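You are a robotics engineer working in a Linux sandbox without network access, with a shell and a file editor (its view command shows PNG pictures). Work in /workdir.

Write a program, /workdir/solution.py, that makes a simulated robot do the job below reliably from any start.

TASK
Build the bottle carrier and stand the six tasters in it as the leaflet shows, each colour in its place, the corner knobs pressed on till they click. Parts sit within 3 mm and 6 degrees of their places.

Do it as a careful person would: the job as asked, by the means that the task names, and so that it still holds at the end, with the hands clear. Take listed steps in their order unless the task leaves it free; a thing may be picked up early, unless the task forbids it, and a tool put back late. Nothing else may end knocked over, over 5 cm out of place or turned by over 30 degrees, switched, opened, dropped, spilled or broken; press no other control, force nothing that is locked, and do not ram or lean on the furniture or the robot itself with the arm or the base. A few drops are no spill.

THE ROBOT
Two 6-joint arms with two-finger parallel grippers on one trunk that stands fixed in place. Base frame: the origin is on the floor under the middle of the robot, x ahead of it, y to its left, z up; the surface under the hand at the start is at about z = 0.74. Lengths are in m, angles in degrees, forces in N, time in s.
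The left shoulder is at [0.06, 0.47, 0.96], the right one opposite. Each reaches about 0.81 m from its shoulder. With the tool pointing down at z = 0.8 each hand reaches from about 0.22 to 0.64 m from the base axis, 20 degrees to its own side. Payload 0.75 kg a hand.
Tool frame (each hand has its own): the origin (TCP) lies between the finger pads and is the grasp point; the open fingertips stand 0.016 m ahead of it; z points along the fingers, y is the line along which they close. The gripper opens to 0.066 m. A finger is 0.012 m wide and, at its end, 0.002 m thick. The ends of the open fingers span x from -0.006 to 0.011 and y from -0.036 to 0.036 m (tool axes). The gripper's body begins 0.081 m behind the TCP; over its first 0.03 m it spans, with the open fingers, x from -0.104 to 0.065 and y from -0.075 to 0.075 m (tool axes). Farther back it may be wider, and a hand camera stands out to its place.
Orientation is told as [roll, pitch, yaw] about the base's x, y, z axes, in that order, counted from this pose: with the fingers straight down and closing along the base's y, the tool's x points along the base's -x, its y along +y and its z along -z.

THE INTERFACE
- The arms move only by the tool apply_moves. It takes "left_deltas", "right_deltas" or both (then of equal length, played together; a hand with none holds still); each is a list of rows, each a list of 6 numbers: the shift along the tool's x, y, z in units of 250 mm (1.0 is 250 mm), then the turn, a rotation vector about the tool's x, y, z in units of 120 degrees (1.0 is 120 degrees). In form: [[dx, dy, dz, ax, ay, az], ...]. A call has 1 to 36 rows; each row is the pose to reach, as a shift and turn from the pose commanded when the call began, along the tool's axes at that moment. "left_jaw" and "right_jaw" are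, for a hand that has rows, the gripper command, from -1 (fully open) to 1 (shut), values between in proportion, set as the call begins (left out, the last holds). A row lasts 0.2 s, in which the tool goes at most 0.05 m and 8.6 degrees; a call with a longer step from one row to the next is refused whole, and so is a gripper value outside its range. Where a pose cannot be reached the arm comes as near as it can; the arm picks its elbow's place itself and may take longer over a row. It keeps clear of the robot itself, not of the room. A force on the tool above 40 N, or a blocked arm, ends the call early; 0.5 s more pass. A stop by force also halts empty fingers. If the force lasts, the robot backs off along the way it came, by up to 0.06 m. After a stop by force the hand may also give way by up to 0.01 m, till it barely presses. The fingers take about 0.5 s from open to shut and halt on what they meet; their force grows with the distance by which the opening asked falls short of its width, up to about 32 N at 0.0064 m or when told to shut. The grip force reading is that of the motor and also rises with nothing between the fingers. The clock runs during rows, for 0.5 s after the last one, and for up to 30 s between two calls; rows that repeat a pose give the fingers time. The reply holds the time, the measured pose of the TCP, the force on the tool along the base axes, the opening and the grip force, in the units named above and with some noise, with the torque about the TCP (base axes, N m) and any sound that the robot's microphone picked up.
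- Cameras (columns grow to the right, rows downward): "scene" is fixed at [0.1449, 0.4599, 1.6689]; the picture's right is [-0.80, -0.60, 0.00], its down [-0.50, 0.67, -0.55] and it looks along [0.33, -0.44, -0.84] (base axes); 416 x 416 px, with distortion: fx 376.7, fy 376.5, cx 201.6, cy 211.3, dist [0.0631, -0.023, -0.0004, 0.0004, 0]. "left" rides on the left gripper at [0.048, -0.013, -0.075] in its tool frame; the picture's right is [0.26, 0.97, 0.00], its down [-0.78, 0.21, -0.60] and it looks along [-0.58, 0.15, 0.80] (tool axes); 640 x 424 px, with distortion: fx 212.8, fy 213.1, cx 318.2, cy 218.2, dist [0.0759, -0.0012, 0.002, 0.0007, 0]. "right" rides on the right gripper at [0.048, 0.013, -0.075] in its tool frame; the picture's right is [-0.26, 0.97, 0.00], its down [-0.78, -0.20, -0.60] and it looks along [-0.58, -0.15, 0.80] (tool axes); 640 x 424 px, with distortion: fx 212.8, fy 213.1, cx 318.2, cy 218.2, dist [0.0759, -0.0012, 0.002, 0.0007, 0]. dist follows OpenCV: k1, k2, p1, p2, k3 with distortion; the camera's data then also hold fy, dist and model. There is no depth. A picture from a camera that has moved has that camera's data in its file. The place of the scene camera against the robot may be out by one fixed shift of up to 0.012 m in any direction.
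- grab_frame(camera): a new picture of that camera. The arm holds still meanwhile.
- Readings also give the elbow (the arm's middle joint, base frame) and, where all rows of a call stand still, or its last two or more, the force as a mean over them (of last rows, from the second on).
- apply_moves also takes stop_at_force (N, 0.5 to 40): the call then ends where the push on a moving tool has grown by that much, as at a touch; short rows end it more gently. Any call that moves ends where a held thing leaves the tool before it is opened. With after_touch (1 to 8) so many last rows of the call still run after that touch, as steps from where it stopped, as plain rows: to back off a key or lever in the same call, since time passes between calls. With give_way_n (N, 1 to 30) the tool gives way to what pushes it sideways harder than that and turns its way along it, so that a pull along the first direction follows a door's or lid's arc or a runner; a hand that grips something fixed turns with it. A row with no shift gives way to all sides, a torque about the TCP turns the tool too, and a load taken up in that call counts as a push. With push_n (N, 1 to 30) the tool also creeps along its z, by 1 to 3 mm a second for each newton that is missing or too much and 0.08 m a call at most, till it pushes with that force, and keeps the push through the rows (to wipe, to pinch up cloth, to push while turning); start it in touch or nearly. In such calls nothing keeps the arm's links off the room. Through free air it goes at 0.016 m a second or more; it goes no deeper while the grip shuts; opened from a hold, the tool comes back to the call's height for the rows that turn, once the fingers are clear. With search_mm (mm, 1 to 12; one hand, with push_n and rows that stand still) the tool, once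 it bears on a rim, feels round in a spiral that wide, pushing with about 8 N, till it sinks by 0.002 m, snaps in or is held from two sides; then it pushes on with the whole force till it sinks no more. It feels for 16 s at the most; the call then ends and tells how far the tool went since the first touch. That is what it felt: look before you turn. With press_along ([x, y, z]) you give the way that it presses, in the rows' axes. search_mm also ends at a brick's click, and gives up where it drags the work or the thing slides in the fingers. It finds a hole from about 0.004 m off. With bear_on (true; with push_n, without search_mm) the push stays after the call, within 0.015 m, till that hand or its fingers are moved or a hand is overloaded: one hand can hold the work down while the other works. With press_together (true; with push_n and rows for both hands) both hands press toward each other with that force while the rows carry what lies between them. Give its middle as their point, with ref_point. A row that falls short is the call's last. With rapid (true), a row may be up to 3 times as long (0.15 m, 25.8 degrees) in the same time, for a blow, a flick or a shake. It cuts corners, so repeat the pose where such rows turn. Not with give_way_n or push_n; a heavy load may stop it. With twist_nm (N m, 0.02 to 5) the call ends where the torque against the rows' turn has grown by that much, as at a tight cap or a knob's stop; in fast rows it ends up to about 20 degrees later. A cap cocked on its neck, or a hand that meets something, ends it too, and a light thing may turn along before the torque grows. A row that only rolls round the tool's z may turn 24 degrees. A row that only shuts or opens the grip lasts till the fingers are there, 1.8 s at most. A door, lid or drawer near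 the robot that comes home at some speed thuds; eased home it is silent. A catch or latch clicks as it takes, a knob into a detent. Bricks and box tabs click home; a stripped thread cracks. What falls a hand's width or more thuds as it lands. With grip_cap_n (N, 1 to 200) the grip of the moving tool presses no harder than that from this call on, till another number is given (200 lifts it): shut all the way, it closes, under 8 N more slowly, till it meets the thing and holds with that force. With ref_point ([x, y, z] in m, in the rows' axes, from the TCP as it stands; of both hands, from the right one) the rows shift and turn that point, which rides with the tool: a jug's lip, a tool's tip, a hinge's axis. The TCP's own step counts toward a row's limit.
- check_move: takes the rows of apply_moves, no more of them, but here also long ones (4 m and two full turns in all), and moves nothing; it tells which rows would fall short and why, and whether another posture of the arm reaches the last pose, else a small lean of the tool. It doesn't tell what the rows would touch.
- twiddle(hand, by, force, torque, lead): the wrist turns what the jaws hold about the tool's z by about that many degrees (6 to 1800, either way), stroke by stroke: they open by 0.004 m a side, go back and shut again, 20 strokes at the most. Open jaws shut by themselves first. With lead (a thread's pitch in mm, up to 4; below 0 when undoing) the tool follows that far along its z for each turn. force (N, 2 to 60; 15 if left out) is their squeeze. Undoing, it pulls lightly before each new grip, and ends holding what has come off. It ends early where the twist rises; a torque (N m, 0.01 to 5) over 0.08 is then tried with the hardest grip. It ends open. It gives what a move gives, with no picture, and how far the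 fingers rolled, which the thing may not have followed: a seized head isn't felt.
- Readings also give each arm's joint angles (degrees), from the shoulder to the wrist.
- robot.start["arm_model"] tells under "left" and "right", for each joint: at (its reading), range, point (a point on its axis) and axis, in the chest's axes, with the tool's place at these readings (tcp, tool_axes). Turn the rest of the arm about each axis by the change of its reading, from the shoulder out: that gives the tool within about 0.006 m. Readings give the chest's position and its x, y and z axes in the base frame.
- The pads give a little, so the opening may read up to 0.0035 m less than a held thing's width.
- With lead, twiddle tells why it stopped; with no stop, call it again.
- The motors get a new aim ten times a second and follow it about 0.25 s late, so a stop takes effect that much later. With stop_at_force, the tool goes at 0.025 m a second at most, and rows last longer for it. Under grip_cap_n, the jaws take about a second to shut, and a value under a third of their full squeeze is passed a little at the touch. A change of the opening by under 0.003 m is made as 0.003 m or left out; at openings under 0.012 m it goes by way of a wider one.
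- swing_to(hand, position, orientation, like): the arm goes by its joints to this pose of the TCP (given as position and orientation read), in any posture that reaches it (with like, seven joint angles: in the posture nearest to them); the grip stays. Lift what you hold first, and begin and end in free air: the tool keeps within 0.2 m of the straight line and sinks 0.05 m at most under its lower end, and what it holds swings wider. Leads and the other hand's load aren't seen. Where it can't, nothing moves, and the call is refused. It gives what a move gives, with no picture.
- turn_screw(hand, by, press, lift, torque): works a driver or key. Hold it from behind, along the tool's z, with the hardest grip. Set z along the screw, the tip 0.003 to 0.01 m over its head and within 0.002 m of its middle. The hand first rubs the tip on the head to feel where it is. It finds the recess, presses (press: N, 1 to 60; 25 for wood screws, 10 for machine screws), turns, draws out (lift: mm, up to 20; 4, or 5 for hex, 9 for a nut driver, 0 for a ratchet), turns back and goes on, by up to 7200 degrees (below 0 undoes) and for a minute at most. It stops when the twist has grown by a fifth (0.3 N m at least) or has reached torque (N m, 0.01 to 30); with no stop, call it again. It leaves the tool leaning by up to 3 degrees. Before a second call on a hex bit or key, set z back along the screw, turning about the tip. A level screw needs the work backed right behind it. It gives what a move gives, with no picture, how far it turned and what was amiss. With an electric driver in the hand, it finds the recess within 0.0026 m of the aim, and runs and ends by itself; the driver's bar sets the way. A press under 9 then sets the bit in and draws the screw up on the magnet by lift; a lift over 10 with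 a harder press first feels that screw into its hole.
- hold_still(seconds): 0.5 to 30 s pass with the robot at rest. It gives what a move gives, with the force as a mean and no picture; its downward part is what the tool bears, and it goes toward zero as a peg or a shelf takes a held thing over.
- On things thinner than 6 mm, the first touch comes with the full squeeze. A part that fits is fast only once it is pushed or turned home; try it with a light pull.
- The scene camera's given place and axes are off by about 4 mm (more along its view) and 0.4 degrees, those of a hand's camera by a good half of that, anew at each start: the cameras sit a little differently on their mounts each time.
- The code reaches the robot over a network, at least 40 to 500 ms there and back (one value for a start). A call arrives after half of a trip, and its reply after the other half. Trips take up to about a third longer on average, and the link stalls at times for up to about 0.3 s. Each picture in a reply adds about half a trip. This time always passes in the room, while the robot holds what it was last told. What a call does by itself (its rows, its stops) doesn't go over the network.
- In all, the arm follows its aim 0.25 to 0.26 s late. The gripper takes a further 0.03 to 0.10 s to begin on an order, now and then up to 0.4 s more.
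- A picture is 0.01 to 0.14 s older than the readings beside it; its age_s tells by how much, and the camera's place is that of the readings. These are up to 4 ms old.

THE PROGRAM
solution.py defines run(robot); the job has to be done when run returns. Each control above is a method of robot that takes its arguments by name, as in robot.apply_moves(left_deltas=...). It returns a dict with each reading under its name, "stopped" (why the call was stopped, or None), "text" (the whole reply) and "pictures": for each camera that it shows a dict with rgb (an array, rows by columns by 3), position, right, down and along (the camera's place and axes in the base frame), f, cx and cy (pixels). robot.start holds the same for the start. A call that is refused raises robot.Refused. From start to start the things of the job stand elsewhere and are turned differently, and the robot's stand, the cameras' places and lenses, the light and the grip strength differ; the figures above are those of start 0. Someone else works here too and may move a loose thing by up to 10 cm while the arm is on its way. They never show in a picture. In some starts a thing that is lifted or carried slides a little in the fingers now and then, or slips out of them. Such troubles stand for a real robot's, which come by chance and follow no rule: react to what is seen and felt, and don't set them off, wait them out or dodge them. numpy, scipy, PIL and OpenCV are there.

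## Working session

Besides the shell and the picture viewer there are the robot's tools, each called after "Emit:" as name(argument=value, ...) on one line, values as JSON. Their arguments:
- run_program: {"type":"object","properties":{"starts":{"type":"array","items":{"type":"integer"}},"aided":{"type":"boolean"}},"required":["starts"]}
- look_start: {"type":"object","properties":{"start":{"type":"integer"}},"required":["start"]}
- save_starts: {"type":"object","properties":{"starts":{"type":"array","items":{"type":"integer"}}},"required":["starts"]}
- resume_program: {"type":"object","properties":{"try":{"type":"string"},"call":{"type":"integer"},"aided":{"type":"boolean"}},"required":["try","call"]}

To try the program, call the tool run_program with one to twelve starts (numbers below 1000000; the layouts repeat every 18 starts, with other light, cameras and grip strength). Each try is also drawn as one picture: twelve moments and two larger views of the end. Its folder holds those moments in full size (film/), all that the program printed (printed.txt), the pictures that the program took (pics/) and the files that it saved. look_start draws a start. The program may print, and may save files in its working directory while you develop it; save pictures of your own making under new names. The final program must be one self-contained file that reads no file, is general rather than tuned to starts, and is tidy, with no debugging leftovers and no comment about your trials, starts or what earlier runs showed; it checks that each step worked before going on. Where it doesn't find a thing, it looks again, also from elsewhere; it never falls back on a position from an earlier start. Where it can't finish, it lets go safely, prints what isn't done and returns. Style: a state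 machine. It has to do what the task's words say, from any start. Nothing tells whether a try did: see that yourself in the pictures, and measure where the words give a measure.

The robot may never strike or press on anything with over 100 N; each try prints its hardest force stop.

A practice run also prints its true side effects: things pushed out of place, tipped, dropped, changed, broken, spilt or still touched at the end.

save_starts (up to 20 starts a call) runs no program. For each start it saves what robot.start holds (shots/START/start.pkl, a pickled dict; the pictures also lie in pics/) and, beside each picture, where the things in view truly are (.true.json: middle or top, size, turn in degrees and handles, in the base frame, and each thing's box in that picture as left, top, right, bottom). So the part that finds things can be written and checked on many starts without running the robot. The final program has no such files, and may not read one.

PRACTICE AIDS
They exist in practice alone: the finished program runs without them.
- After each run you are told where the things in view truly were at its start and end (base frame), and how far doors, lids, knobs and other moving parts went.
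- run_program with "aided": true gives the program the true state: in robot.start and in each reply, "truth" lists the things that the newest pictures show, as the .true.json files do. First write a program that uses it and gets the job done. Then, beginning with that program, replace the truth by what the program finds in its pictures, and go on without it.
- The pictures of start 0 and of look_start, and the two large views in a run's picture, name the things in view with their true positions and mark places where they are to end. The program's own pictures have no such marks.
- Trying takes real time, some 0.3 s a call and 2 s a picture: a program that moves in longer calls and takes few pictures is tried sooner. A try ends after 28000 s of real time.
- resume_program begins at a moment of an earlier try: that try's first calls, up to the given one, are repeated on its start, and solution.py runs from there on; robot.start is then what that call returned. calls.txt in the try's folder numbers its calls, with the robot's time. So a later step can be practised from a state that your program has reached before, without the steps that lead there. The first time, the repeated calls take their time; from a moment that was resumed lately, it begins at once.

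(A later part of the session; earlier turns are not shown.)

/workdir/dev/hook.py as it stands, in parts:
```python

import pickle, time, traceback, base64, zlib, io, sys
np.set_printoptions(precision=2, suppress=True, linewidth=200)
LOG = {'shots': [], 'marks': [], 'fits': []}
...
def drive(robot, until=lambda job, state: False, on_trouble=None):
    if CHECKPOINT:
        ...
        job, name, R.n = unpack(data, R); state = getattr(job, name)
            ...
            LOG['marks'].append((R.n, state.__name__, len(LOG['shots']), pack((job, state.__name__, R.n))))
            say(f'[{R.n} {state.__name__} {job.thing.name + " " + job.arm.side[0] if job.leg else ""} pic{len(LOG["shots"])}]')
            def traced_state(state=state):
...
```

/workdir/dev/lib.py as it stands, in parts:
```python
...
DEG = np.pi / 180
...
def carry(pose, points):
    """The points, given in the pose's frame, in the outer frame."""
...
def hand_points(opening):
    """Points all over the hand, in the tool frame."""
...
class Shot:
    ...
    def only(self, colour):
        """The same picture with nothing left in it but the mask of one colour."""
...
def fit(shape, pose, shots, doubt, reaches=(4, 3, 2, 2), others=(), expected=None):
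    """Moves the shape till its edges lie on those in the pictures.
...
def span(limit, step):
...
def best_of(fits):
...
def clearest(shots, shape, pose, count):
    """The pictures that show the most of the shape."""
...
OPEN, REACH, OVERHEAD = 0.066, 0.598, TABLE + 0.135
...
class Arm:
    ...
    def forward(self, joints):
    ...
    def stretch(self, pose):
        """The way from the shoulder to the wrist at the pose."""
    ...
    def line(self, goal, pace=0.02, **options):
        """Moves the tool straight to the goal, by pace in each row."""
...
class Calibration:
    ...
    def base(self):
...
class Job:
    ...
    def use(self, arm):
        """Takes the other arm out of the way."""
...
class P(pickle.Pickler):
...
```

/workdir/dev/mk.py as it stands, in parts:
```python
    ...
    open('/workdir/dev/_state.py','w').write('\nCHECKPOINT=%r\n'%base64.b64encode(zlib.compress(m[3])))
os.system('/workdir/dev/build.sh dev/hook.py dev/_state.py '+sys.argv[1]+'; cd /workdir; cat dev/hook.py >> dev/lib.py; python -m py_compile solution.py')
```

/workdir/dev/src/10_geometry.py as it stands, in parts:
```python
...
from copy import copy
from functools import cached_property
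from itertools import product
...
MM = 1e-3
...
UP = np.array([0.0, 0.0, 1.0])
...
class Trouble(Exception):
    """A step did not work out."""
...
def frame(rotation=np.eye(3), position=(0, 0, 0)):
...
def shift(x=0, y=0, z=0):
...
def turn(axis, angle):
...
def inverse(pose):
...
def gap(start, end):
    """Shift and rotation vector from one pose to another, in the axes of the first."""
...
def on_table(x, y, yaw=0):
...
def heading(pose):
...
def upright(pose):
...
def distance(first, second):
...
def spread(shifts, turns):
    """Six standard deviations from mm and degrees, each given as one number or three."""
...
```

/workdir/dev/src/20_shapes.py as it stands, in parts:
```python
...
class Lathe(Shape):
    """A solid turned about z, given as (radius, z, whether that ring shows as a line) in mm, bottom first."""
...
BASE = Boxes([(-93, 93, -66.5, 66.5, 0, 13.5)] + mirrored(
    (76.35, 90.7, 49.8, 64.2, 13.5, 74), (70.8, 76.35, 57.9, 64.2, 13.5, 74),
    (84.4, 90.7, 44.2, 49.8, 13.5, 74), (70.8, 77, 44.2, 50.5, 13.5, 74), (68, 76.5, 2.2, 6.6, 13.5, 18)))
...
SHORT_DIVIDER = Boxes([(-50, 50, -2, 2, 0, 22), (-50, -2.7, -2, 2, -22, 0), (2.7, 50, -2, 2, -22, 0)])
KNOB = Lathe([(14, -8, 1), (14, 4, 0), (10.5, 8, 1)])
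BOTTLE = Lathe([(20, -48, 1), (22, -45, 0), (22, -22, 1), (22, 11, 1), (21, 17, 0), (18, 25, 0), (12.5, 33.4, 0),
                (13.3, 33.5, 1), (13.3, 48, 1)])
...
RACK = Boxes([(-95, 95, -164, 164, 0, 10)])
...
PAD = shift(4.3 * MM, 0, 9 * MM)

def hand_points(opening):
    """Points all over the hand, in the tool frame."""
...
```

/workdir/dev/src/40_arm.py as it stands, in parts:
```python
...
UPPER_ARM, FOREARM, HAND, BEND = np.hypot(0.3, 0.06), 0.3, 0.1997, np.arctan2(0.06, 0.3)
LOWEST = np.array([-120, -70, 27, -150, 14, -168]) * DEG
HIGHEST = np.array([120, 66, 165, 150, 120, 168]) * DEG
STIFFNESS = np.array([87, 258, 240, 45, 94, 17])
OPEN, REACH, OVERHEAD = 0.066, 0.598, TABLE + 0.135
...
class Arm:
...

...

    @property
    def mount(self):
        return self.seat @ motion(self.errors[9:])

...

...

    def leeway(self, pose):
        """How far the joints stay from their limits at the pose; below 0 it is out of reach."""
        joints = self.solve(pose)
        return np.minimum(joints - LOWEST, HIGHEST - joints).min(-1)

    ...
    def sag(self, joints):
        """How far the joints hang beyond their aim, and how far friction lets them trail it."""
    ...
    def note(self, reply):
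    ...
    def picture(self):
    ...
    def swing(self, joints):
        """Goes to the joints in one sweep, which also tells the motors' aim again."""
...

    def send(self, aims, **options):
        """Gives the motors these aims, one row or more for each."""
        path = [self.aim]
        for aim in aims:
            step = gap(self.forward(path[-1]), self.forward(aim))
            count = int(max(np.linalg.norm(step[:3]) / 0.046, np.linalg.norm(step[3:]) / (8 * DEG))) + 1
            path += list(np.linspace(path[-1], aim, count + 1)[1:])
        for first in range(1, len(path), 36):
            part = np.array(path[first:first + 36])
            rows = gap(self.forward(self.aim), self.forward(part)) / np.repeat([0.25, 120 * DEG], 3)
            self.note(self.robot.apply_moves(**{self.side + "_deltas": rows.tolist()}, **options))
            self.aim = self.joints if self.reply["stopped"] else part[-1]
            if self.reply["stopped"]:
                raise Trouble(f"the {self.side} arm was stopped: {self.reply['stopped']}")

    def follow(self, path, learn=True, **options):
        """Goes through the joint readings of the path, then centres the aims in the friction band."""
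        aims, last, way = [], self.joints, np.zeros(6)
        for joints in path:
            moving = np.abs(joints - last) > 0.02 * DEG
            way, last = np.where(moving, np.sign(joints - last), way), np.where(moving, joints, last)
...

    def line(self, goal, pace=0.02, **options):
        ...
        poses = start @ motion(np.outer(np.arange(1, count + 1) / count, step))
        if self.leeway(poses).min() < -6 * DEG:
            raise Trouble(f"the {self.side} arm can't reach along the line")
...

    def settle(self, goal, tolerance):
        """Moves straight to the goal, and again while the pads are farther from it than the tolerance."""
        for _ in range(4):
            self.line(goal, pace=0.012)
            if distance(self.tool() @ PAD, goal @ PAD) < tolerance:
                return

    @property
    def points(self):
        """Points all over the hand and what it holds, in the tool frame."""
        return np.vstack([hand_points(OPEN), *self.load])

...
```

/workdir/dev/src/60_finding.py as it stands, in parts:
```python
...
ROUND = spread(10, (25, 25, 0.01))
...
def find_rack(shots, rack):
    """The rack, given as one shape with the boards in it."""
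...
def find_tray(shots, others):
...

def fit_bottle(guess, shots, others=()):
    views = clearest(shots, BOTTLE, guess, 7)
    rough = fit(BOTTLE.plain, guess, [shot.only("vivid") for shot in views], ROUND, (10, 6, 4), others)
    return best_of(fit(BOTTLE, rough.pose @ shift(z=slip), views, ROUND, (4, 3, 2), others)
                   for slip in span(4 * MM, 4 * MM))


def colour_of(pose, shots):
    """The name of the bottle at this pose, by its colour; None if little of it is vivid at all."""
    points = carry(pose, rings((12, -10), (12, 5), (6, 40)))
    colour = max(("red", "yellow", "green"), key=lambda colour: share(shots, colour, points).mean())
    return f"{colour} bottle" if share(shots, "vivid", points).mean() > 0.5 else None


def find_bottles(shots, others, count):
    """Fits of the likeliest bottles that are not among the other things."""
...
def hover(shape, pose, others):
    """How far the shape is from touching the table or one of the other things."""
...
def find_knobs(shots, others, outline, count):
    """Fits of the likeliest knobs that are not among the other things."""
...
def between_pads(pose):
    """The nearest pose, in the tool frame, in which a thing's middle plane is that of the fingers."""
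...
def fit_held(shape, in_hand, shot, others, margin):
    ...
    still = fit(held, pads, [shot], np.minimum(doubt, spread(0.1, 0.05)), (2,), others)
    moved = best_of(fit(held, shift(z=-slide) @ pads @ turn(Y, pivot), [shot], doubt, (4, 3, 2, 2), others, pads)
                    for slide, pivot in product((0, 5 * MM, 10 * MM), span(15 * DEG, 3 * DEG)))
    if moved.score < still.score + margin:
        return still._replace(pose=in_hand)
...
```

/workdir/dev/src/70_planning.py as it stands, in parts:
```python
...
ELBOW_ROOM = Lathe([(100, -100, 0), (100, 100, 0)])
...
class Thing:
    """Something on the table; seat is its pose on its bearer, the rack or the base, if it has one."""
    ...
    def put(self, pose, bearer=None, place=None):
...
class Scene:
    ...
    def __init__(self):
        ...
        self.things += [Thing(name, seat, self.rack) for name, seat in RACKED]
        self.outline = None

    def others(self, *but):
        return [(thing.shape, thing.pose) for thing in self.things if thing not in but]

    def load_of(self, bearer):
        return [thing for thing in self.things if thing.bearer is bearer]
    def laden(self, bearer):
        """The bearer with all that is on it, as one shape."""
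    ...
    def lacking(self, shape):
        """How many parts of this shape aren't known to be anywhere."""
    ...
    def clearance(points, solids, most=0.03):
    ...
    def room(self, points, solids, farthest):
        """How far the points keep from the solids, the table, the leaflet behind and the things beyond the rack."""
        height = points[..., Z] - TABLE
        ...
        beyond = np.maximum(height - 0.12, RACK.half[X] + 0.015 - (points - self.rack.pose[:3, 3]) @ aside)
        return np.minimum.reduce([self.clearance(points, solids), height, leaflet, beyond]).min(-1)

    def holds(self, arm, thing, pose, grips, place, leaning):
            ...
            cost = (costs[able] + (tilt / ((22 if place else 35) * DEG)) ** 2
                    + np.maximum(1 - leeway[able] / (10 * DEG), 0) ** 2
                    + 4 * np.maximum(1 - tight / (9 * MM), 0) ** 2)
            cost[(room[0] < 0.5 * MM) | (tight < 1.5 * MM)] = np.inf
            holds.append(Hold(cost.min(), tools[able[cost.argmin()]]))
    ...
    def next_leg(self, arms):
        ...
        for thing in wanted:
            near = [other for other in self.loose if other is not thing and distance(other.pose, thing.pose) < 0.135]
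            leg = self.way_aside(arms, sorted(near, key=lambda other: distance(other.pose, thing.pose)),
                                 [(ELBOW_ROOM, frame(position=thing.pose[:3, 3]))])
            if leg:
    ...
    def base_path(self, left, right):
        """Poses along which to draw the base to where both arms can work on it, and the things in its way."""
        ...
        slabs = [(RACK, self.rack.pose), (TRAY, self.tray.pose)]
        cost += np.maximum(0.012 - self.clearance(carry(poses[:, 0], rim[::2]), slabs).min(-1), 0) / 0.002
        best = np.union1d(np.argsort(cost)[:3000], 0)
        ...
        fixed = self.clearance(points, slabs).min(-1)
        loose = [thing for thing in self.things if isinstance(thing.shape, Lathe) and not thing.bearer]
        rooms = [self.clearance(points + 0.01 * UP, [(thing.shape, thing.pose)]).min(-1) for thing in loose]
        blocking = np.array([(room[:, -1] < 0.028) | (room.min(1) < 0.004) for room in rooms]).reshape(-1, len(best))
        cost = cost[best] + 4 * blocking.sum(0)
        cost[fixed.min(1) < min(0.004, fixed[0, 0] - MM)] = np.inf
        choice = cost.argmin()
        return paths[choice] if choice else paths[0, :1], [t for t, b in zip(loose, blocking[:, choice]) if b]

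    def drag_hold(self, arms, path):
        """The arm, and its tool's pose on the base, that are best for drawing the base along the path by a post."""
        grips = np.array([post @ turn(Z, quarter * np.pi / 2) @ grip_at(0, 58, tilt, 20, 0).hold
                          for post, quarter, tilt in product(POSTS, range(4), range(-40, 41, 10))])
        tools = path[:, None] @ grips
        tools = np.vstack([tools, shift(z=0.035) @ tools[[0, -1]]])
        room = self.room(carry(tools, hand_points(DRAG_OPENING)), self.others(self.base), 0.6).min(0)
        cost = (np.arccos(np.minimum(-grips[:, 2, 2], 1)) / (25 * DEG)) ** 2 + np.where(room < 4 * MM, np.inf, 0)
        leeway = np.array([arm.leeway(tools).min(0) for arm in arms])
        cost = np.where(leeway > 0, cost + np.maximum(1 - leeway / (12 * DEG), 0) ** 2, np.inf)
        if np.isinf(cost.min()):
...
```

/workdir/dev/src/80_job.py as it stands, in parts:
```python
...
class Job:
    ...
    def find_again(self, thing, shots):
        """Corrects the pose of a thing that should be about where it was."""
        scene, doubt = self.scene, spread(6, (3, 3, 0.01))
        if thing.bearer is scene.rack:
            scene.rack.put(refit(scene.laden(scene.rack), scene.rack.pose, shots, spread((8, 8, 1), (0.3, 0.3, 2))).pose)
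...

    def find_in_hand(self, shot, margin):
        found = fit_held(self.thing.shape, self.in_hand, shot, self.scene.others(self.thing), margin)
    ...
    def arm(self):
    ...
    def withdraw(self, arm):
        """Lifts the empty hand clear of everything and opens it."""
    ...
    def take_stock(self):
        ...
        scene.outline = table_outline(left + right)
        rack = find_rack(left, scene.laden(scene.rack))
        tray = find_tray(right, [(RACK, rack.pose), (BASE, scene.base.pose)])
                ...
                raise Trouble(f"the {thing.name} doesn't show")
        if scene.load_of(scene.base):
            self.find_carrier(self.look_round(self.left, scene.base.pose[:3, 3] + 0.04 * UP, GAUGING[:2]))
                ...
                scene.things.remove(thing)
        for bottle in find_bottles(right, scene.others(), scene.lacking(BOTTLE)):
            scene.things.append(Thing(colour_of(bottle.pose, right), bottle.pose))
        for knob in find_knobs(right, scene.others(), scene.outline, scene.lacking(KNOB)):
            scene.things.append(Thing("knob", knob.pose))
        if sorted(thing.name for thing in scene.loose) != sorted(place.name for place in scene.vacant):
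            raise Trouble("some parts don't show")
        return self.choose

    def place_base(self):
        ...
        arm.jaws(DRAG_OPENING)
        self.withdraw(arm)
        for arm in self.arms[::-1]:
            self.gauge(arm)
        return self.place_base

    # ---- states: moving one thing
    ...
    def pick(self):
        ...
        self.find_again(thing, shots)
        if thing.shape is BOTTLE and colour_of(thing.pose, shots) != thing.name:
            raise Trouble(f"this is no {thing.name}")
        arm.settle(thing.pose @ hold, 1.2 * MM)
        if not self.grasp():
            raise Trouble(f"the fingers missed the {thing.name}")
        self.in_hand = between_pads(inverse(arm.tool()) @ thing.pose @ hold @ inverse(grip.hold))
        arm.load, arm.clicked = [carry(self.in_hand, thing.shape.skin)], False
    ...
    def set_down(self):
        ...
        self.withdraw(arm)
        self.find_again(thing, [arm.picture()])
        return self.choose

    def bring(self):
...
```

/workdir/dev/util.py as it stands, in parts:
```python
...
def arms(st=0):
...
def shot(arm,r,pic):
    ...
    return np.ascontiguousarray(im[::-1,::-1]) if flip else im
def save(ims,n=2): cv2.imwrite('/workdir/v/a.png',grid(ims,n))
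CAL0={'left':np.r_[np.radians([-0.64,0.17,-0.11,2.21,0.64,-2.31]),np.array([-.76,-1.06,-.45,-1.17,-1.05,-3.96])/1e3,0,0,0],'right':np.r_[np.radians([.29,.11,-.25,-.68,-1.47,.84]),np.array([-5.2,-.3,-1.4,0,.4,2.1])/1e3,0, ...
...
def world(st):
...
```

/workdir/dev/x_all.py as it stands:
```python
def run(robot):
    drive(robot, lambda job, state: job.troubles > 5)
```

```bash
cd /workdir; export OMP_NUM_THREADS=1; cat > dev/t_a.py <<'E'
from util import *
import re,collections
D=pickle.load(open('/workdir/runs/032_start0/reach.pkl','rb')); a=arms(0)['right']
print(collections.Counter(re.sub(r'[-\d.]+','#',t)[:110] for q,t in D).most_common(8))
Q=np.array([q for q,t in D]); bad=np.array(['row 11' in t for q,t in D]); anyb=np.array(['short' in t for q,t in D])
T=a.forward(Q); P=carry(T,hand_points(OPEN))
d=np.linalg.norm(P[...,:2]-a.shoulder[:2],axis=-1).min(1); w=np.linalg.norm(a.stretch(T),axis=-1)
print(bad.sum(),anyb.sum())
for i in np.argsort(d)[:45]: print(int(bad[i]),int(anyb[i]),(Q[i]/DEG).round(),round(d[i]*1e3),round(w[i]*1e3),end=' | ' if i%2 else '\n')
print()
for i in np.flatnonzero(anyb):
    if d[i]>np.sort(d)[44]: print('far',int(bad[i]),(Q[i]/DEG).round(),round(d[i]*1e3),round(w[i]*1e3),D[i][1][30:110])
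E
cd dev; python t_a.py
```

```text
[('every row is in reach', 376), ('right hand would fall short: row #, # (row #: joint # at its end (# is at the shoulder); short by # m and # de', 19), ('right hand would fall short: row # (row #: joint # at its end (# is at the shoulder); short by # m and # degre', 19), ('right hand would fall short: row #, #, # (row #: joint # at its end (# is at the shoulder); short by # m and #', 18), ('right hand would fall short: row #, #, #, # (row #: joint # at its end (# is at the shoulder); short by # m an', 18), ("right hand would fall short: row # (row #: the arm would meet the robot's body; short by # m and # degrees; no", 15), ("right hand would fall short: row #, # (row #: the arm would meet the robot's body; short by # m and # degrees;", 14), ('right hand would fall short: row #, #, #, #, # (row #: joint # at its end (# is at the shoulder); short by # m', 5)]
36 124
0 1 [-21.  63. 170. 125. 119. 163.] 4 110
0 1 [-56.  -3. 159.  60.  60. 120.] 33 167 | 0 1 [  57.   54.  166. -149.  115.   94.] 35 131
0 1 [  66.   30.  170. -148.   78. -164.] 39 115 | 0 1 [ 16.  -7. 160.  -0.  18. 174.] 41 164
0 1 [-22.  56. 163. 140. 118. 140.] 43 147 | 0 1 [  33.  -10.  171. -137.   53. -138.] 46 105 | 0 1 [-73.  61. 158.  87.  69. -47.] 47 176
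0 1 [  67.   -0.  159.  -72.   71. -149.] 49 167
0 0 [ 12. -28. 166. -67.  16.  20.] 49 135
0 0 [  21.   -7.  170. -156.   44.  113.] 50 110
0 1 [  36.   10.  165. -106.   31.  -34.] 50 139 | 0 1 [  64.   55.  162. -103.   76.  146.] 51 155
0 1 [  57.   30.  158. -102.   76.  -82.] 53 172
0 0 [ 14. -37. 164.   1.  19.  14.] 54 142 | 0 1 [-31.   9. 152.  52.  60.  96.] 56 205
0 0 [-44. -21. 152.  45.  67. 101.] 58 203 | 0 0 [ 25.   5. 170. 145.  58. -54.] 59 114
0 1 [-68.  36. 159.  69.  81. -15.] 60 167
0 0 [ 27. -33. 164. -53.  36.  14.] 61 144 | 1 1 [  24.   33.  164. -152.   65.   94.] 62 144 | 0 0 [  -7.  -16.  151.    3.   41. -173.] 62 209 | 1 1 [  42.   32.  164. -129.   65.   88.] 62 142
0 1 [  24.    7.  168. -140.   75. -160.] 67 121 | 1 1 [  29.  -19.  150.  -25.   36. -142.] 69 213
0 1 [ 90.  23. 166. -99.  81.  57.] 70 135
0 1 [ 81.  22. 149. -70.  90. -80.] 73 217
0 1 [-35.  28. 148.  67.  60.  95.] 73 223
0 0 [ -3. -23. 164.  18.  24.   7.] 74 145
0 1 [  11.   -3.  155.  -24.    9. -172.] 74 190
0 0 [ -5. -22. 148.  -4.  49. 153.] 75 223 | 0 1 [-44.  15. 147.  62.  88. 128.] 77 228
0 1 [  59.   31.  151.  -91.   72. -115.] 77 207
0 0 [  8. -18. 138.  -1.  70. 171.] 78 270
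0 0 [  34.   21.  164. -141.   90.  118.] 79 141 | 1 1 [  3. -13. 148.  24.  44. 169.] 79 225 | 0 0 [  1. -31. 152.   2.  50. -49.] 83 202
0 0 [ -13.  -24.  162.   60.   26. -125.] 83 155
1 1 [ -15.   38.  160.  138.   96. -119.] 84 164 | 1 1 [  39.    6.  163. -125.   26.   50.] 85 146 | 0 1 [  35.    0.  163. -147.   24.  -70.] 86 150
0 1 [  78.   -4.  156.  -82.   49. -144.] 87 183 | 0 0 [-10.  31. 163.  97.  87. -94.] 89 150
0 1 [ 73.  26. 145. -63.  64. -90.] 89 240
0 0 [ 57.  25. 160. -81.  77. 142.] 89 161

far 0 [  46.   44.  152. -127.   96.  -68.] 111 202 ow 9, 10, 11 (row 9: joint 4 at its end (1 is at the shoulder); short by 0.01 m 
far 0 [  46.   49.  126.  -81.   78. -141.] 182 329 ow 9, 10, 11 (row 9: joint 6 at its end (1 is at the shoulder); short by 0.01 m 
far 0 [  45.   37.   90.  -16.   66. -163.] 324 470 ow 10, 11 (row 10: joint 6 at its end (1 is at the shoulder); short by 0.006 m a
far 1 [  57.    3.  135.  -34.   11. -109.] 202 287 ow 11 (row 11: joint 6 at its end (1 is at the shoulder); short by 0.005 m and 2
far 1 [  18.   -7.  140.   -2.   61. -169.] 93 262 ow 11 (row 11: joint 6 at its end (1 is at the shoulder); short by 0.002 m and 1
far 0 [  65.   19.  106.   -6.   46. -141.] 291 412 ow 10, 11 (row 10: joint 6 at its end (1 is at the shoulder); short by 0.009 m a
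far 0 [-24.  21. 148. 129.  51. 173.] 161 222 ow 7, 8, 9, 10, 11 (row 7: joint 6 at its end (1 is at the shoulder); short by 0
far 0 [  78.   36.  111.  -61.   98. -174.] 254 390 ow 8, 9, 10, 11 (row 8: joint 6 at its end (1 is at the shoulder); short by 0.00
far 0 [ -3.  46. 128.  98.  67. 130.] 189 319 ow 10, 11 (row 10: the arm can't take that pose from this posture; short by 0.01
far 0 [  30.   -3.  157. -126.   46. -157.] 116 178 ow 8, 9, 10, 11 (row 8: joint 6 at its end (1 is at the shoulder); short by 0.00
far 0 [  77.    8.  137.  -70.   48. -130.] 156 278 ow 8, 9, 10, 11 (row 8: joint 6 at its end (1 is at the shoulder); short by 0.01
far 1 [ 37.  36. 126. 135.  44. 100.] 256 328 ow 11 (row 11: joint 4 at its end (1 is at the shoulder); short by 0.008 m and 4
far 0 [ 81.  25. 145. -83.  69.   4.] 160 238 ow 10, 11 (row 10: the arm would meet the robot's body; short by 0.02 m and 8.0 
far 0 [  45.   18.  107.  -21.   43. -159.] 279 408 ow 10, 11 (row 10: joint 6 at its end (1 is at the shoulder); short by 0.005 m a
far 1 [ 74.  39. 126. -79.  59. -12.] 239 328 ow 11 (row 11: the arm would meet the robot's body; short by 0.033 m and 10.0 de
far 1 [  34.    9.  161. -111.   16.   15.] 99 158 ow 11 (row 11: the arm would meet the robot's body; short by 0.032 m and 10.0 de
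far 1 [  22.    0.  137.   -9.   41. -159.] 139 278 ow 11 (row 11: joint 6 at its end (1 is at the shoulder); short by 0.002 m and 2
far 1 [  2.  39. 148. 135.  83.  54.] 137 222 ow 11 (row 11: joint 4 at its end (1 is at the shoulder); short by 0.007 m and 4
far 1 [  76.   39.  143. -142.   88.   33.] 167 249 ow 11 (row 11: the arm would meet the robot's body; short by 0.009 m and 34.0 de
far 0 [  9.  18. 144. 115.  36. 121.] 178 245 ow 10, 11 (row 10: the arm can't take that pose from this posture; short by 0.00
far 0 [  76.   44.  141. -145.   78. -163.] 172 258 ow 7, 8, 9, 10, 11 (row 7: joint 6 at its end (1 is at the shoulder); short by 0
far 0 [  27.   23.  157. -149.   63. -106.] 112 179 ow 8, 9, 10, 11 (row 8: joint 4 at its end (1 is at the shoulder); short by 0.01
far 0 [  69.   16.  134. -153.   24. -166.] 227 291 ow 6, 7, 8, 9, 10, 11 (row 6: joint 6 at its end (1 is at the shoulder); short b
far 1 [ 14.  44. 143. 152.  74.  59.] 159 246 ow 11 (row 11: joint 4 at its end (1 is at the shoulder); short by 0.006 m and 3
far 0 [  60.   19.  133.  -55.   52. -131.] 163 295 ow 9, 10, 11 (row 9: joint 6 at its end (1 is at the shoulder); short by 0.009 m
far 0 [-34.  18. 137.  51.  77. 175.] 144 276 ow 9, 10, 11 (row 9: joint 6 at its end (1 is at the shoulder); short by 0.003 m
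far 1 [ 39.  32. 134. 113.  61.  73.] 190 290 ow 11 (row 11: the arm would meet the robot's body; short by 0.017 m and 7.0 deg
far 0 [  31.   34.  125.  -71.   71. -116.] 191 330 ow 10, 11 (row 10: joint 6 at its end (1 is at the shoulder); short by 0.01 m an
far 0 [  44.   20.  122.  -12.   60. -148.] 185 343 ow 10, 11 (row 10: joint 6 at its end (1 is at the shoulder); short by 0.006 m a
far 0 [  43.    9.  135. -152.   15.  -56.] 218 284 ow 9, 10, 11 (row 9: joint 4 at its end (1 is at the shoulder); short by 0.008 m
far 1 [ 49.  47. 111. -61.  84. -89.] 217 390 ow 11 (row 11: joint 6 at its end (1 is at the shoulder); short by 0.015 m and 1
far 0 [  21.   45.  152. -136.   96. -126.] 102 202 ow 8, 9, 10, 11 (row 8: joint 4 at its end (1 is at the shoulder); short by 0.01
far 1 [  52.   30.  157. -128.   58.   28.] 111 176 ow 11 (row 11: the arm would meet the robot's body; short by 0.024 m and 8.0 deg
far 0 [  44.   12.  143.  -88.   50. -164.] 181 246 ow 8, 9, 10, 11 (row 8: joint 6 at its end (1 is at the shoulder); short by 0.00
far 0 [ 24.  11. 155. 148.  69. 100.] 131 187 ow 10, 11 (row 10: joint 4 at its end (1 is at the shoulder); short by 0.005 m a
far 0 [  71.   60.  104. -126.   80.  -86.] 301 418 ow 9, 10, 11 (row 9: joint 4 at its end (1 is at the shoulder); short by 0.024 m
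far 1 [  51.   16.  128.  -21.   52. -117.] 191 318 ow 11 (row 11: joint 6 at its end (1 is at the shoulder); short by 0.008 m and 7
far 0 [  78.   52.  139. -140.   96.   62.] 155 267 ow 10, 11 (row 10: the arm would meet the robot's body; short by 0.049 m and 12.
far 0 [ 90.  49. 107. -90.  70.  38.] 330 406 ow 10, 11 (row 10: the arm would meet the robot's body; short by 0.02 m and 4.0 
far 0 [  69.   29.  124.  -37.   50. -173.] 199 338 ow 8, 9, 10, 11 (row 8: joint 6 at its end (1 is at the shoulder); short by 0.00
far 0 [  84.   36.  133. -126.   60. -107.] 217 294 ow 8, 9, 10, 11 (row 8: the arm can't take that pose from this posture; short by
far 0 [ 14.  32. 139.  85.  89. 168.] 174 266 ow 10, 11 (row 10: joint 6 at its end (1 is at the shoulder); short by 0.004 m a
far 0 [  79.    7.  137.  -88.   47. -174.] 209 278 ow 7, 8, 9, 10, 11 (row 7: joint 6 at its end (1 is at the shoulder); short by 0
far 0 [  24.    7.  147.  -82.   36. -173.] 166 229 ow 8, 9, 10, 11 (row 8: joint 6 at its end (1 is at the shoulder); short by 0.00
far 1 [ 82.  24. 121. -82.  42.  -8.] 287 349 ow 11 (row 11: the arm would meet the robot's body; short by 0.012 m and 3.0 deg
far 0 [  81.   41.   86.  -43.   93. -120.] 324 482 ow 10, 11 (row 10: joint 6 at its end (1 is at the shoulder); short by 0.014 m a
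far 0 [  65.   30.  149. -150.   89. -102.] 155 219 ow 8, 9, 10, 11 (row 8: joint 4 at its end (1 is at the shoulder); short by 0.01
far 0 [  58.   19.  148.  -87.   37. -133.] 121 224 ow 8, 9, 10, 11 (row 8: joint 6 at its end (1 is at the shoulder); short by 0.00
far 1 [  43.   17.  125.  -12.   49. -139.] 191 331 ow 11 (row 11: joint 6 at its end (1 is at the shoulder); short by 0.006 m and 4
far 0 [ 60.  10. 146. -92.  38. -97.] 131 235 ow 9, 10, 11 (row 9: joint 6 at its end (1 is at the shoulder); short by 0.011 m
far 1 [ 64.  38. 140. -63.  88. 135.] 132 265 ow 11 (row 11: the arm would meet the robot's body; short by 0.008 m and 4.0 deg
far 0 [  68.   19.  155. -125.   72.  -85.] 126 190 ow 9, 10, 11 (row 9: joint 4 at its end (1 is at the shoulder); short by 0.013 m
far 0 [  82.   26.  150. -123.   62.  -73.] 124 212 ow 8, 9, 10, 11 (row 8: joint 4 at its end (1 is at the shoulder); short by 0.01
far 1 [ -1.  20. 141.  79.  36. 110.] 139 259 ow 11 (row 11: joint 6 at its end (1 is at the shoulder); short by 0.01 m and 83
far 0 [  4.  50. 131.  87.  80. 137.] 160 307 ow 10, 11 (row 10: the arm can't take that pose from this posture; short by 0.01
far 0 [  54.   12.  138.  -90.   56. -127.] 162 271 ow 9, 10, 11 (row 9: joint 6 at its end (1 is at the shoulder); short by 0.009 m
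far 0 [ -5.  28. 156. 107.  65. 130.] 112 185 ow 9, 10, 11 (row 9: joint 4 at its end (1 is at the shoulder); short by 0.008 m
far 1 [ 60.  45. 114. -42.  97. -69.] 206 377 ow 11 (row 11: the arm would meet the robot's body; short by 0.022 m and 14.0 de
far 1 [-38.  28. 133.  81.  92.  93.] 160 295 ow 11 (row 11: the arm can't take that pose from this posture; short by 0.01 m a
far 0 [  54.   40.   82.  -43.  110. -150.] 328 494 ow 10, 11 (row 10: joint 6 at its end (1 is at the shoulder); short by 0.007 m a
far 1 [ 42.  14. 153. 143.  22.  -6.] 130 198 ow 11 (row 11: the arm would meet the robot's body; short by 0.036 m and 10.0 de
far 0 [ 70.  20. 148. -77.  40.  81.] 169 226 ow 10, 11 (row 10: the arm would meet the robot's body; short by 0.004 m and 1.0
far 1 [ 70.  17. 144. -61.  72. -70.] 112 245 ow 11 (row 11: joint 6 at its end (1 is at the shoulder); short by 0.008 m and 1
far 0 [  16.   25.  152. -142.   48.  -66.] 128 205 ow 10, 11 (row 10: joint 4 at its end (1 is at the shoulder); short by 0.009 m a
far 0 [ 69.  31. 132. -91.  55. -75.] 179 300 ow 10, 11 (row 10: joint 6 at its end (1 is at the shoulder); short by 0.016 m a
far 0 [  25.    7.  160. -142.   51.  -83.] 103 163 ow 9, 10, 11 (row 9: joint 4 at its end (1 is at the shoulder); short by 0.008 m
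far 0 [-34.   5. 157.  85.  73. 174.] 113 177 ow 8, 9, 10, 11 (row 8: joint 6 at its end (1 is at the shoulder); short by 0.00
far 0 [  39.   11.  136.   -6.   26. -158.] 157 282 ow 10, 11 (row 10: joint 6 at its end (1 is at the shoulder); short by 0.004 m a
far 0 [  83.   33.  124. -118.   67. -100.] 256 338 ow 8, 9, 10, 11 (row 8: joint 6 at its end (1 is at the shoulder); short by 0.01
far 1 [ 62.  53. 129. -67.  78. 129.] 162 312 ow 11 (row 11: the arm would meet the robot's body; short by 0.02 m and 7.0 degr
far 0 [-41.  52. 129.  49.  81. 157.] 118 314 ow 9, 10, 11 (row 9: the arm would meet the robot's body; short by 0.007 m and 1
far 0 [  80.   25.  125.  -65.   56. -154.] 207 331 ow 8, 9, 10, 11 (row 8: joint 6 at its end (1 is at the shoulder); short by 0.01
far 0 [  53.   29.   84.    2.   72. -152.] 344 488 ow 10, 11 (row 10: joint 6 at its end (1 is at the shoulder); short by 0.008 m a
far 0 [  48.   26.  144. -152.   46.  -43.] 174 242 ow 9, 10, 11 (row 9: joint 4 at its end (1 is at the shoulder); short by 0.011 m
far 0 [ 74.   6. 138. -90.  32. -73.] 178 271 ow 10, 11 (row 10: joint 6 at its end (1 is at the shoulder); short by 0.011 m a
far 0 [  59.   13.  125.  -76.   62. -132.] 207 330 ow 9, 10, 11 (row 9: joint 6 at its end (1 is at the shoulder); short by 0.009 m
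far 0 [  36.   25.  152. -129.   49. -119.] 128 201 ow 8, 9, 10, 11 (row 8: the arm can't take that pose from this posture; short by
far 1 [  62.   24.  137. -146.   13.   86.] 210 278 ow 11 (row 11: the arm would meet the robot's body; short by 0.033 m and 7.0 deg
far 1 [  43.   23.  137. -129.   35.  -35.] 198 278 ow 11 (row 11: joint 4 at its end (1 is at the shoulder); short by 0.01 m and 43
far 0 [ 28.  32. 141. 115.  81. 153.] 181 257 ow 10, 11 (row 10: joint 4 at its end (1 is at the shoulder); short by 0.008 m a
far 1 [ 44.  26. 133. 115.  23.  92.] 197 296 ow 11 (row 11: the arm would meet the robot's body; short by 0.016 m and 6.0 deg
far 1 [  32.   19.  116.   -9.   66. -144.] 216 371 ow 11 (row 11: joint 6 at its end (1 is at the shoulder); short by 0.005 m and 4
far 0 [  69.   36.  126. -138.   49. -136.] 257 327 ow 7, 8, 9, 10, 11 (row 7: joint 6 at its end (1 is at the shoulder); short by 0
far 1 [ 40.  24. 133. 122.  42. 126.] 228 295 ow 11 (row 11: joint 4 at its end (1 is at the shoulder); short by 0.007 m and 5
far 0 [  57.   17.  150. -158.   23.  -42.] 118 211 ow 9, 10, 11 (row 9: joint 4 at its end (1 is at the shoulder); short by 0.009 m
far 1 [  47.   18.  124.    0.   39. -139.] 230 338 ow 11 (row 11: joint 6 at its end (1 is at the shoulder); short by 0.007 m and 4
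far 0 [  76.   36.  136. -148.   53.   73.] 206 283 ow 10, 11 (row 10: the arm would meet the robot's body; short by 0.012 m and 2.0
far 0 [  48.   27.  157. -141.   88.  -75.] 114 178 ow 9, 10, 11 (row 9: joint 4 at its end (1 is at the shoulder); short by 0.011 m
far 0 [ 82.  29. 147. -90.  74. -18.] 150 228 ow 10, 11 (row 10: the arm would meet the robot's body; short by 0.042 m and 18.
far 1 [  46.    1.  129.  -14.   46. -136.] 182 314 ow 11 (row 11: joint 6 at its end (1 is at the shoulder); short by 0.005 m and 4
far 0 [  59.   42.  134. -135.   81.  -43.] 203 291 ow 10, 11 (row 10: joint 4 at its end (1 is at the shoulder); short by 0.014 m a
far 1 [  14.   -6.  128.  -17.   53. -159.] 158 318 ow 11 (row 11: joint 6 at its end (1 is at the shoulder); short by 0.002 m and 2
far 0 [  51.   22.  139.  -90.   54. -140.] 168 268 ow 8, 9, 10, 11 (row 8: joint 6 at its end (1 is at the shoulder); short by 0.00
far 0 [  70.   42.  132. -156.   61. -176.] 218 302 ow 6, 7, 8, 9, 10, 11 (row 6: joint 6 at its end (1 is at the shoulder); short b
```

```bash
cd /workdir; export OMP_NUM_THREADS=1; cat > dev/t_a.py <<'E'
from util import *
import re,collections
D=pickle.load(open('/workdir/runs/032_start0/reach.pkl','rb')); a=arms(0)['right']
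D=[(q,t) for q,t in D if 'body' in t or 'every row' in t]
Q=np.array([q for q,t in D]); bad=np.array(['body' in t for q,t in D])
T=a.forward(Q); P=carry(T,hand_points(OPEN)); W=a.stretch(T)+a.shoulder
px=P[...,0].min(1)
for name,v in (('wrist x',W[:,0]),('hand x',px)):
    print(name,'bad max',np.sort(v[bad])[-6:].round(3),'good below', [(round(th,2),int((v[~bad]<th).sum())) for th in np.sort(v[bad])[[-6,-1]]],(~bad).sum())
import matplotlib; matplotlib.use('Agg'); import matplotlib.pyplot as pl
f,ax=pl.subplots(1,3,figsize=(15,5)); c=np.where(bad,'r','g')
ax[0].scatter(W[:,1],W[:,0],c=c,s=9); ax[1].scatter(W[:,2],W[:,0],c=c,s=9); ax[2].scatter(px,W[:,2],c=c,s=9); pl.savefig('/workdir/v/a.png',dpi=80)
E
cd dev; python t_a.py 2>&1 | tail -4
```

```text
  File "/workdir/dev/t_a.py", line 10, in <module>
    import matplotlib; matplotlib.use('Agg'); import matplotlib.pyplot as pl
    ^^^^^^^^^^^^^^^^^
ModuleNotFoundError: No module named 'matplotlib'
```

```bash
cd /workdir/dev; export OMP_NUM_THREADS=1; sed -i '/matplotlib/,$d' t_a.py; cat >> t_a.py <<'E'
im=np.full((420,1260,3),255,np.uint8)
for k,(u,v,u0,v0) in enumerate(((W[:,1],W[:,0],-.7,0),(W[:,2],W[:,0],.6,0),(px,W[:,0],-.1,0))):
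    for g in range(8): cv2.line(im,(420*k,419-60*g),(420*k+400,419-60*g),(200,200,200)); cv2.line(im,(420*k+60*g,0),(420*k+60*g,419),(200,200,200))
    for x,y,b in zip(u,v,bad): cv2.circle(im,(int(420*k+(x-u0)*600),int(419-(y-v0)*600)),2,(0,0,255) if b else (0,160,0),-1)
cv2.imwrite('/workdir/v/a.png',im)
E
python t_a.py
```

```text
wrist x bad max [0.23 0.24 0.24 0.26 0.27 0.28] good below [(np.float64(0.23), 77), (np.float64(0.28), 153)] 376
hand x bad max [0.13 0.14 0.15 0.15 0.15 0.17] good below [(np.float64(0.13), 37), (np.float64(0.17), 108)] 376
```

View /workdir/v/a.png

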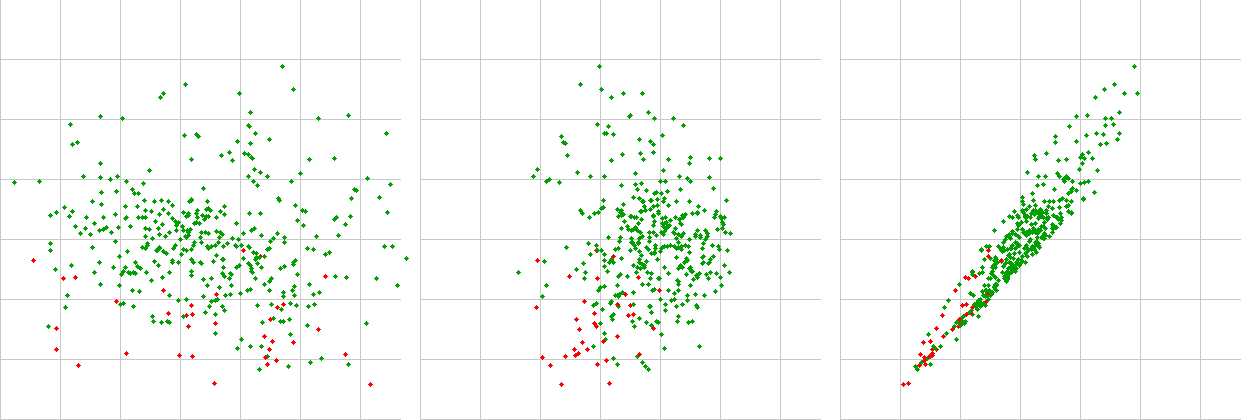

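```bash
cd /workdir; export OMP_NUM_THREADS=1; cat > /tmp/ed.py <<'E'
def sub(f, old, new, count=1):
    p='/workdir/dev/src/'+f; s=open(p).read()
    assert old in s, (f, old[:60])
    open(p,'w').write(s.replace(old,new,count))
def between(f, a, b, new):
    p='/workdir/dev/src/'+f; s=open(p).read()
    i=s.index(a); j=s.index(b,i) if b else len(s)
    open(p,'w').write(s[:i]+new+s[j:])
E
cp /tmp/ed.py dev/ed.py; cd dev; python - <<'E'
from ed import *
sub('20_shapes.py','KNOB = Lathe([(14, -8, 1), (14, 4, 0), (10.5, 8, 1)])','KNOB = Lathe([(13.8, -8, 1), (13.8, 4, 0), (10.4, 8, 1)])')
between('20_shapes.py','def hand_points','',"""def shell(back, front, half_width, heights):
    \"\"\"Points on the underside and the walls of a block, too close together for a bottle's cap to pass between.\"\"\"
    xs, ys = (np.linspace(a, b, int((b - a) / 21) + 2) for a, b in ((back, front), (-half_width, half_width)))
    return [(x, y, z) for x, y, z in product(xs, ys, heights)
            if z == heights[0] or x in (back, front) or abs(y) == half_width]


@cache
def hand_points(opening):
    \"\"\"Points all over the hand, in the tool frame.\"\"\"
    sections = ((15.5, 0.8, 8.7, 2.3), (8, -3, 9.5, 5), (0, -6, 10, 8), (-10, -13, 14, 13), (-20, -19, 17, 18),
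                (-32, -23, 21, 23), (-44, -27, 27, 28), (-58, -31, 31, 28))
    fingers = [(x, side * (opening / 2 / MM + y), z) for z, back, front, thick in sections for side in (-1, 1)
               for x in np.linspace(back, front, 3) for y in (thick / 4, thick)]
    rail, camera = shell(-43, 39, 82, (-67, -92, -115)), shell(44, 64, 38, (-68, -92, -115))
    motor, wrist = shell(-125, -63, 29, (-90, -118, -146, -175)), shell(-30, 30, 30, (-145, -175, -205, -235))
    return np.array(fingers + rail + camera + motor + wrist) * MM
""")
sub('10_geometry.py','from functools import cached_property','from functools import cache, cached_property')
# arm
sub('40_arm.py','''LOWEST = np.array([-120, -70, 27, -150, 14, -168]) * DEG
HIGHEST = np.array([120, 66, 165, 150, 120, 168]) * DEG
''','''# The joints' ranges: those that plans keep to, and those that no move may leave.
PLANNED = np.array([[-120, -70, 27, -150, 14, -168], [120, 65, 160, 150, 120, 168]]) * DEG
POSSIBLE = np.array([[-170, -100, 14, -172, 4, -174], [170, 70, 172, 172, 125, 174]]) * DEG
''')
sub('40_arm.py','''    def leeway(self, pose):''','''    def leeway(self, pose, limits=PLANNED):''')
sub('40_arm.py','np.minimum(joints - LOWEST, HIGHEST - joints).min(-1)','np.minimum(joints - limits[0], limits[1] - joints).min(-1)')
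sub('40_arm.py','self.leeway(poses).min() < -6 * DEG','self.leeway(poses, POSSIBLE).min() < 0')
between('40_arm.py','    def send(','    def follow(','''    def send(self, aims, **options):
        """Gives the motors these aims, one row or more for each."""
        path = np.array([self.aim, *aims])
        while True:
            steps = gap(self.forward(path[:-1]), self.forward(path[1:])) / spread(48, 8.3)
            long = np.flatnonzero(np.linalg.norm(steps.reshape(-1, 2, 3), axis=2).max(1) > 1)
            if not len(long):
                break
            path = np.insert(path, long + 1, (path[long] + path[long + 1]) / 2, axis=0)
        for first in range(1, len(path), 36):
            part = path[first:first + 36]
            rows = gap(self.forward(self.aim), self.forward(part)) / spread(250, 120)
            self.note(self.robot.apply_moves(**{self.side + "_deltas": rows.tolist()}, **options))
            self.aim = part[-1]
            short = np.abs(gap(self.forward(self.aim + self.sag(self.aim)[0]), self.read) / spread(35, 9)).max() > 1
            if self.reply["stopped"] or short:
                self.aim = self.joints
                raise Trouble(f"the {self.side} arm didn't get there: {self.reply['stopped'] or 'it fell short'}")

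''')
between('40_arm.py','    def settle(','    @property\n    def points','''    def settle(self, goal, tolerance):
        """Moves straight to the goal, and again while the pads are farther from it than the tolerance."""
        for _ in range(4):
            self.line(goal, pace=0.012)
            miss = distance(self.tool() @ PAD, goal @ PAD)
            if miss > 9 * MM:
                raise Trouble(f"something is in the {self.side} hand's way")
            if miss < tolerance:
                return

''')
# finding
between('60_finding.py','def fit_bottle','def colour_of','''def fit_bottle(guess, shots, others=()):
    """A bottle near the guess; a lying one is tried both ways round."""
    views = clearest(shots, BOTTLE, guess, 7)
    masks = [shot.only("vivid") for shot in views]
    rough = [fit(BOTTLE.plain, guess @ turn(X, flip), masks, ROUND, (10, 6, 4), others).pose
             for flip in ((0,) if upright(guess) else (0, np.pi))]
    return best_of(fit(BOTTLE, pose @ shift(z=slip), views, ROUND, (4, 3, 2), others)
                   for pose, slip in product(rough, span(4 * MM, 4 * MM)))


''')
between('60_finding.py','    moved = best_of(fit(held','    if moved.score <','''    rough = sorted((fit(held, shift(z=-slide) @ pads @ turn(Y, pivot), [shot], doubt, (4,), others, pads)
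                    for slide, pivot in product((0, 5 * MM, 10 * MM), span(15 * DEG, 3 * DEG))), key=merit_of)
    moved = best_of(fit(held, found.pose, [shot], doubt, (3, 2, 2), others, pads) for found in rough[-6:])
''')
# planning
sub('70_planning.py','''        self.outline = None

''','''        self.outline, self.failed = None, []

''')
sub('70_planning.py','''    def load_of(self''','''    def set_free(self, thing, pose):
        """The thing stands by itself near the pose, at the height at which it touches what is under it."""
        height = hover(thing.shape, pose, [(slab.shape, slab.pose) for slab in self.things[:3]])
        thing.put(shift(z=-height) @ pose if abs(height) < 8 * MM else pose)

    def load_of(self''')
sub('70_planning.py','''"""How far the points keep from the solids, the table, the leaflet behind and the things beyond the rack."""''','''"""How far the points keep from the solids, the table, the robot, the leaflet and the things beyond the rack."""''')
sub('70_planning.py','''        return np.minimum.reduce([self.clearance(points, solids), height, leaflet, beyond]).min(-1)''','''        robot = points[..., X] - 0.17 + np.maximum(height - 0.27, 0)
        return np.minimum.reduce([self.clearance(points, solids), height, robot, leaflet, beyond]).min(-1)''')
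sub('70_planning.py','''                    + np.maximum(1 - leeway[able] / (10 * DEG), 0) ** 2
                    + 4 * np.maximum(1 - tight / (9 * MM), 0) ** 2)
''','''                    + 3 * np.maximum(1 - leeway[able] / (10 * DEG), 0) ** 2
                    + 4 * np.maximum(1 - tight / (9 * MM), 0) ** 2)
            for tool in self.failed:
                cost += 6 * (np.abs(gap(tool, tools[able]) / spread(15, 20)).max(1) < 1)
''')
sub('70_planning.py','distance(other.pose, thing.pose) < 0.135]','distance(other.pose, thing.pose) < 0.13]')
sub('70_planning.py','''                                 [(ELBOW_ROOM, frame(position=thing.pose[:3, 3]))])''','''                                 [(ELBOW_ROOM, frame(position=other.pose[:3, 3])) for other in wanted])''')
between('70_planning.py','        cost += np.maximum(0.012 - self.clearance(carry(poses','    def drag_hold','''        loose = [thing for thing in self.things if isinstance(thing.shape, Lathe) and not thing.bearer]
        least = min(0.004, self.clearance(carry(self.base.pose, rim), slabs).min() - MM)
        best = np.inf, self.base.pose[None], []
        for index in np.argsort(cost):
            if cost[index] > best[0]:
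                break
            path = on_table(*np.linspace(here, goals[index], 13).T)
            points = carry(path, rim)
            fixed = self.clearance(points, slabs).min(-1)
            total = cost[index] + max(0.012 - fixed[-1], 0) / 0.002
            if fixed.min() > least and total < best[0]:
                rooms = [self.clearance(points + 0.01 * UP, [(thing.shape, thing.pose)]).min(-1) for thing in loose]
                blocking = [thing for thing, room in zip(loose, rooms) if room[-1] < 0.028 or room.min() < 0.004]
                if total + 4 * len(blocking) < best[0]:
                    best = total + 4 * len(blocking), path if index else path[:1], blocking
        return best[1:]

''')
# job
sub('80_job.py','''        scene, doubt = self.scene, spread(6, (3, 3, 0.01))
''','''        scene, doubt = self.scene, spread((6, 6, 2 if upright(thing.pose) else 6), (3, 3, 0.01))
''')
between('80_job.py','        rack = find_rack(left','        if scene.load_of(scene.base):','''        self.find_slab(scene.rack, left, lambda: find_rack(left, scene.laden(scene.rack)))
        self.find_slab(scene.tray, right, lambda: find_tray(right, [(RACK, scene.rack.pose), (BASE, scene.base.pose)]))
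''')
sub('80_job.py','''    def find_in_hand(''','''    def find_slab(self, slab, shots, seek):
        """Finds the rack or the tray; once known, it counts as moved only where the pictures clearly say so."""
        if slab.pose is None:
            found = seek()
            if found.score < 0.55:
                raise Trouble(f"the {slab.name} doesn't show")
        else:
            shape = self.scene.laden(slab)
            found = fit(shape, slab.pose, clearest(shots, shape, slab.pose, 6), spread((3, 3, 1), 0.3))
            elsewhere = seek() if found.score < 0.55 else found
            if elsewhere.score > max(found.score + 0.2, 0.6) and distance(elsewhere.pose, slab.pose) < 0.13:
                found = elsewhere
        slab.put(found.pose)

    def find_in_hand(''')
between('80_job.py','        for bottle in find_bottles(right','        if sorted(thing.name','''        for bottle in find_bottles(right, scene.others(), scene.lacking(BOTTLE)):
            scene.things.append(Thing(colour_of(bottle.pose, right), bottle.pose))
        for knob in find_knobs(right, scene.others(), scene.outline, scene.lacking(KNOB)):
            scene.things.append(Thing("knob", knob.pose))
        for thing in scene.loose:
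            if not thing.bearer:
                scene.set_free(thing, thing.pose)
''')
sub('80_job.py','''colour_of(thing.pose, shots) != thing.name:
            raise Trouble(f"this is no {thing.name}")
        arm.settle''','''colour_of(thing.pose, shots) not in (thing.name, None):
            raise Trouble(f"this is no {thing.name}")
        self.scene.failed.append(thing.pose @ hold)
        arm.settle''')
sub('80_job.py','''        self.in_hand = between_pads(inverse(arm.tool()) @ thing.pose @ hold''','''        self.scene.failed.pop()
        self.in_hand = between_pads(inverse(arm.tool()) @ thing.pose @ hold''')
sub('80_job.py','''        self.find_again(thing, [arm.picture()])
        return self.choose''','''        self.find_again(thing, [arm.picture()])
        self.scene.set_free(thing, thing.pose)
        return self.choose''')
sub('80_job.py','''            self.withdraw(arm)
        return self.survey''','''            self.withdraw(arm)
            arm.swing(arm.joints)
        if self.leg and self.thing in self.scene.loose and isinstance(self.thing.shape, Lathe):
            self.scene.things.remove(self.thing)
        return self.survey''')
E
cd ..; python - <<'E'
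p='dev/hook.py'; s=open(p).read()
s=s.replace('''pic{len(LOG["shots"])}]')''','''pic{len(LOG["shots"])}]'); LOG.setdefault('cpu', []).append((state.__name__, time.process_time(), resource.getrusage(0).ru_maxrss // 1024, time.time()))''').replace('import pickle,','import resource, pickle,')
open(p,'w').write(s)
E
python dev/mk.py dev/x_all.py; cat dev/t_plan.py; cd dev; python -c "
from util import *
print(len(hand_points(OPEN)))
import resource
for st in (0,3,5,8,9):
    try: S,l,r=world(st)
    except Exception as e: print(st,e); continue
    t=time.time(); p,b=S.base_path(l,r); print(st,p[-1][:2,3],heading(p[-1])/DEG,len(b),time.time()-t,resource.getrusage(0).ru_maxrss//1024)
"
```

```text
from util import *
def sim(st):
    S,L,Rr=world(st); A=[L,Rr]; out=[]; t0=time.time()
    try:
        for k in range(5):
            path,bl=S.base_path(L,Rr)
            if not bl: break
            leg=S.way_aside(A,bl,[(BASE,p) for p in path]); leg.thing.put(leg.end); out.append(f'aside:{leg.thing.name[:3]}{leg.cost:.0f}')
        S.base.put(path[-1]); out.append(str((S.base.pose[:2,3]*1e3).round())+f'{heading(S.base.pose)/DEG:.0f}')
        if (S.base.pose[:3,3]-Rr.shoulder)@S.base.pose[:3,Y]<0: S.base.put(S.base.pose@turn(Z,np.pi))
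        for k in range(45):
            if not S.vacant: break
            leg=S.next_leg(A); t=leg.thing
            tilt=np.degrees(np.arccos(-leg.grip.hold[2,2]))
            out.append(f"{t.name[0]}{leg.arm.side[0].upper()}{leg.cost:.0f}/{tilt:.0f}{'' if leg.place else '~'}")
            t.put(leg.end if t.shape is not KNOB or leg.place else frame(position=[*leg.end[:2,3],S.floor(leg.end[:3,3])+.008]),S.base if leg.place else None,leg.place)
    except Trouble as e:
        out.append('TROUBLE '+str(e)); open(f'/workdir/dev/stuck{st}.pkl','wb').write(pack((S,None)))
    return f'{st} {time.time()-t0:.0f}s '+' '.join(out)
from multiprocessing import Pool
if __name__=='__main__':
    for r in Pool(2).imap(sim,[int(a) for a in sys.argv[1:]] or [s for s in range(18) if s not in(3,12)]): print(r,flush=True)
323
0 [0.36 0.04] -0.14624875593120204 0 0.28563404083251953 141
3 [0.34 0.06] 96.78514893094757 0 0.05988812446594238 142
5 [0.42 0.08] 6.280092433676236 0 0.13326239585876465 145
8 [0.36 0.04] 3.076789876026462 1 0.5276658535003662 145
9 [0.4 0.1] -0.8228199722478468 0 0.06674313545227051 145
```

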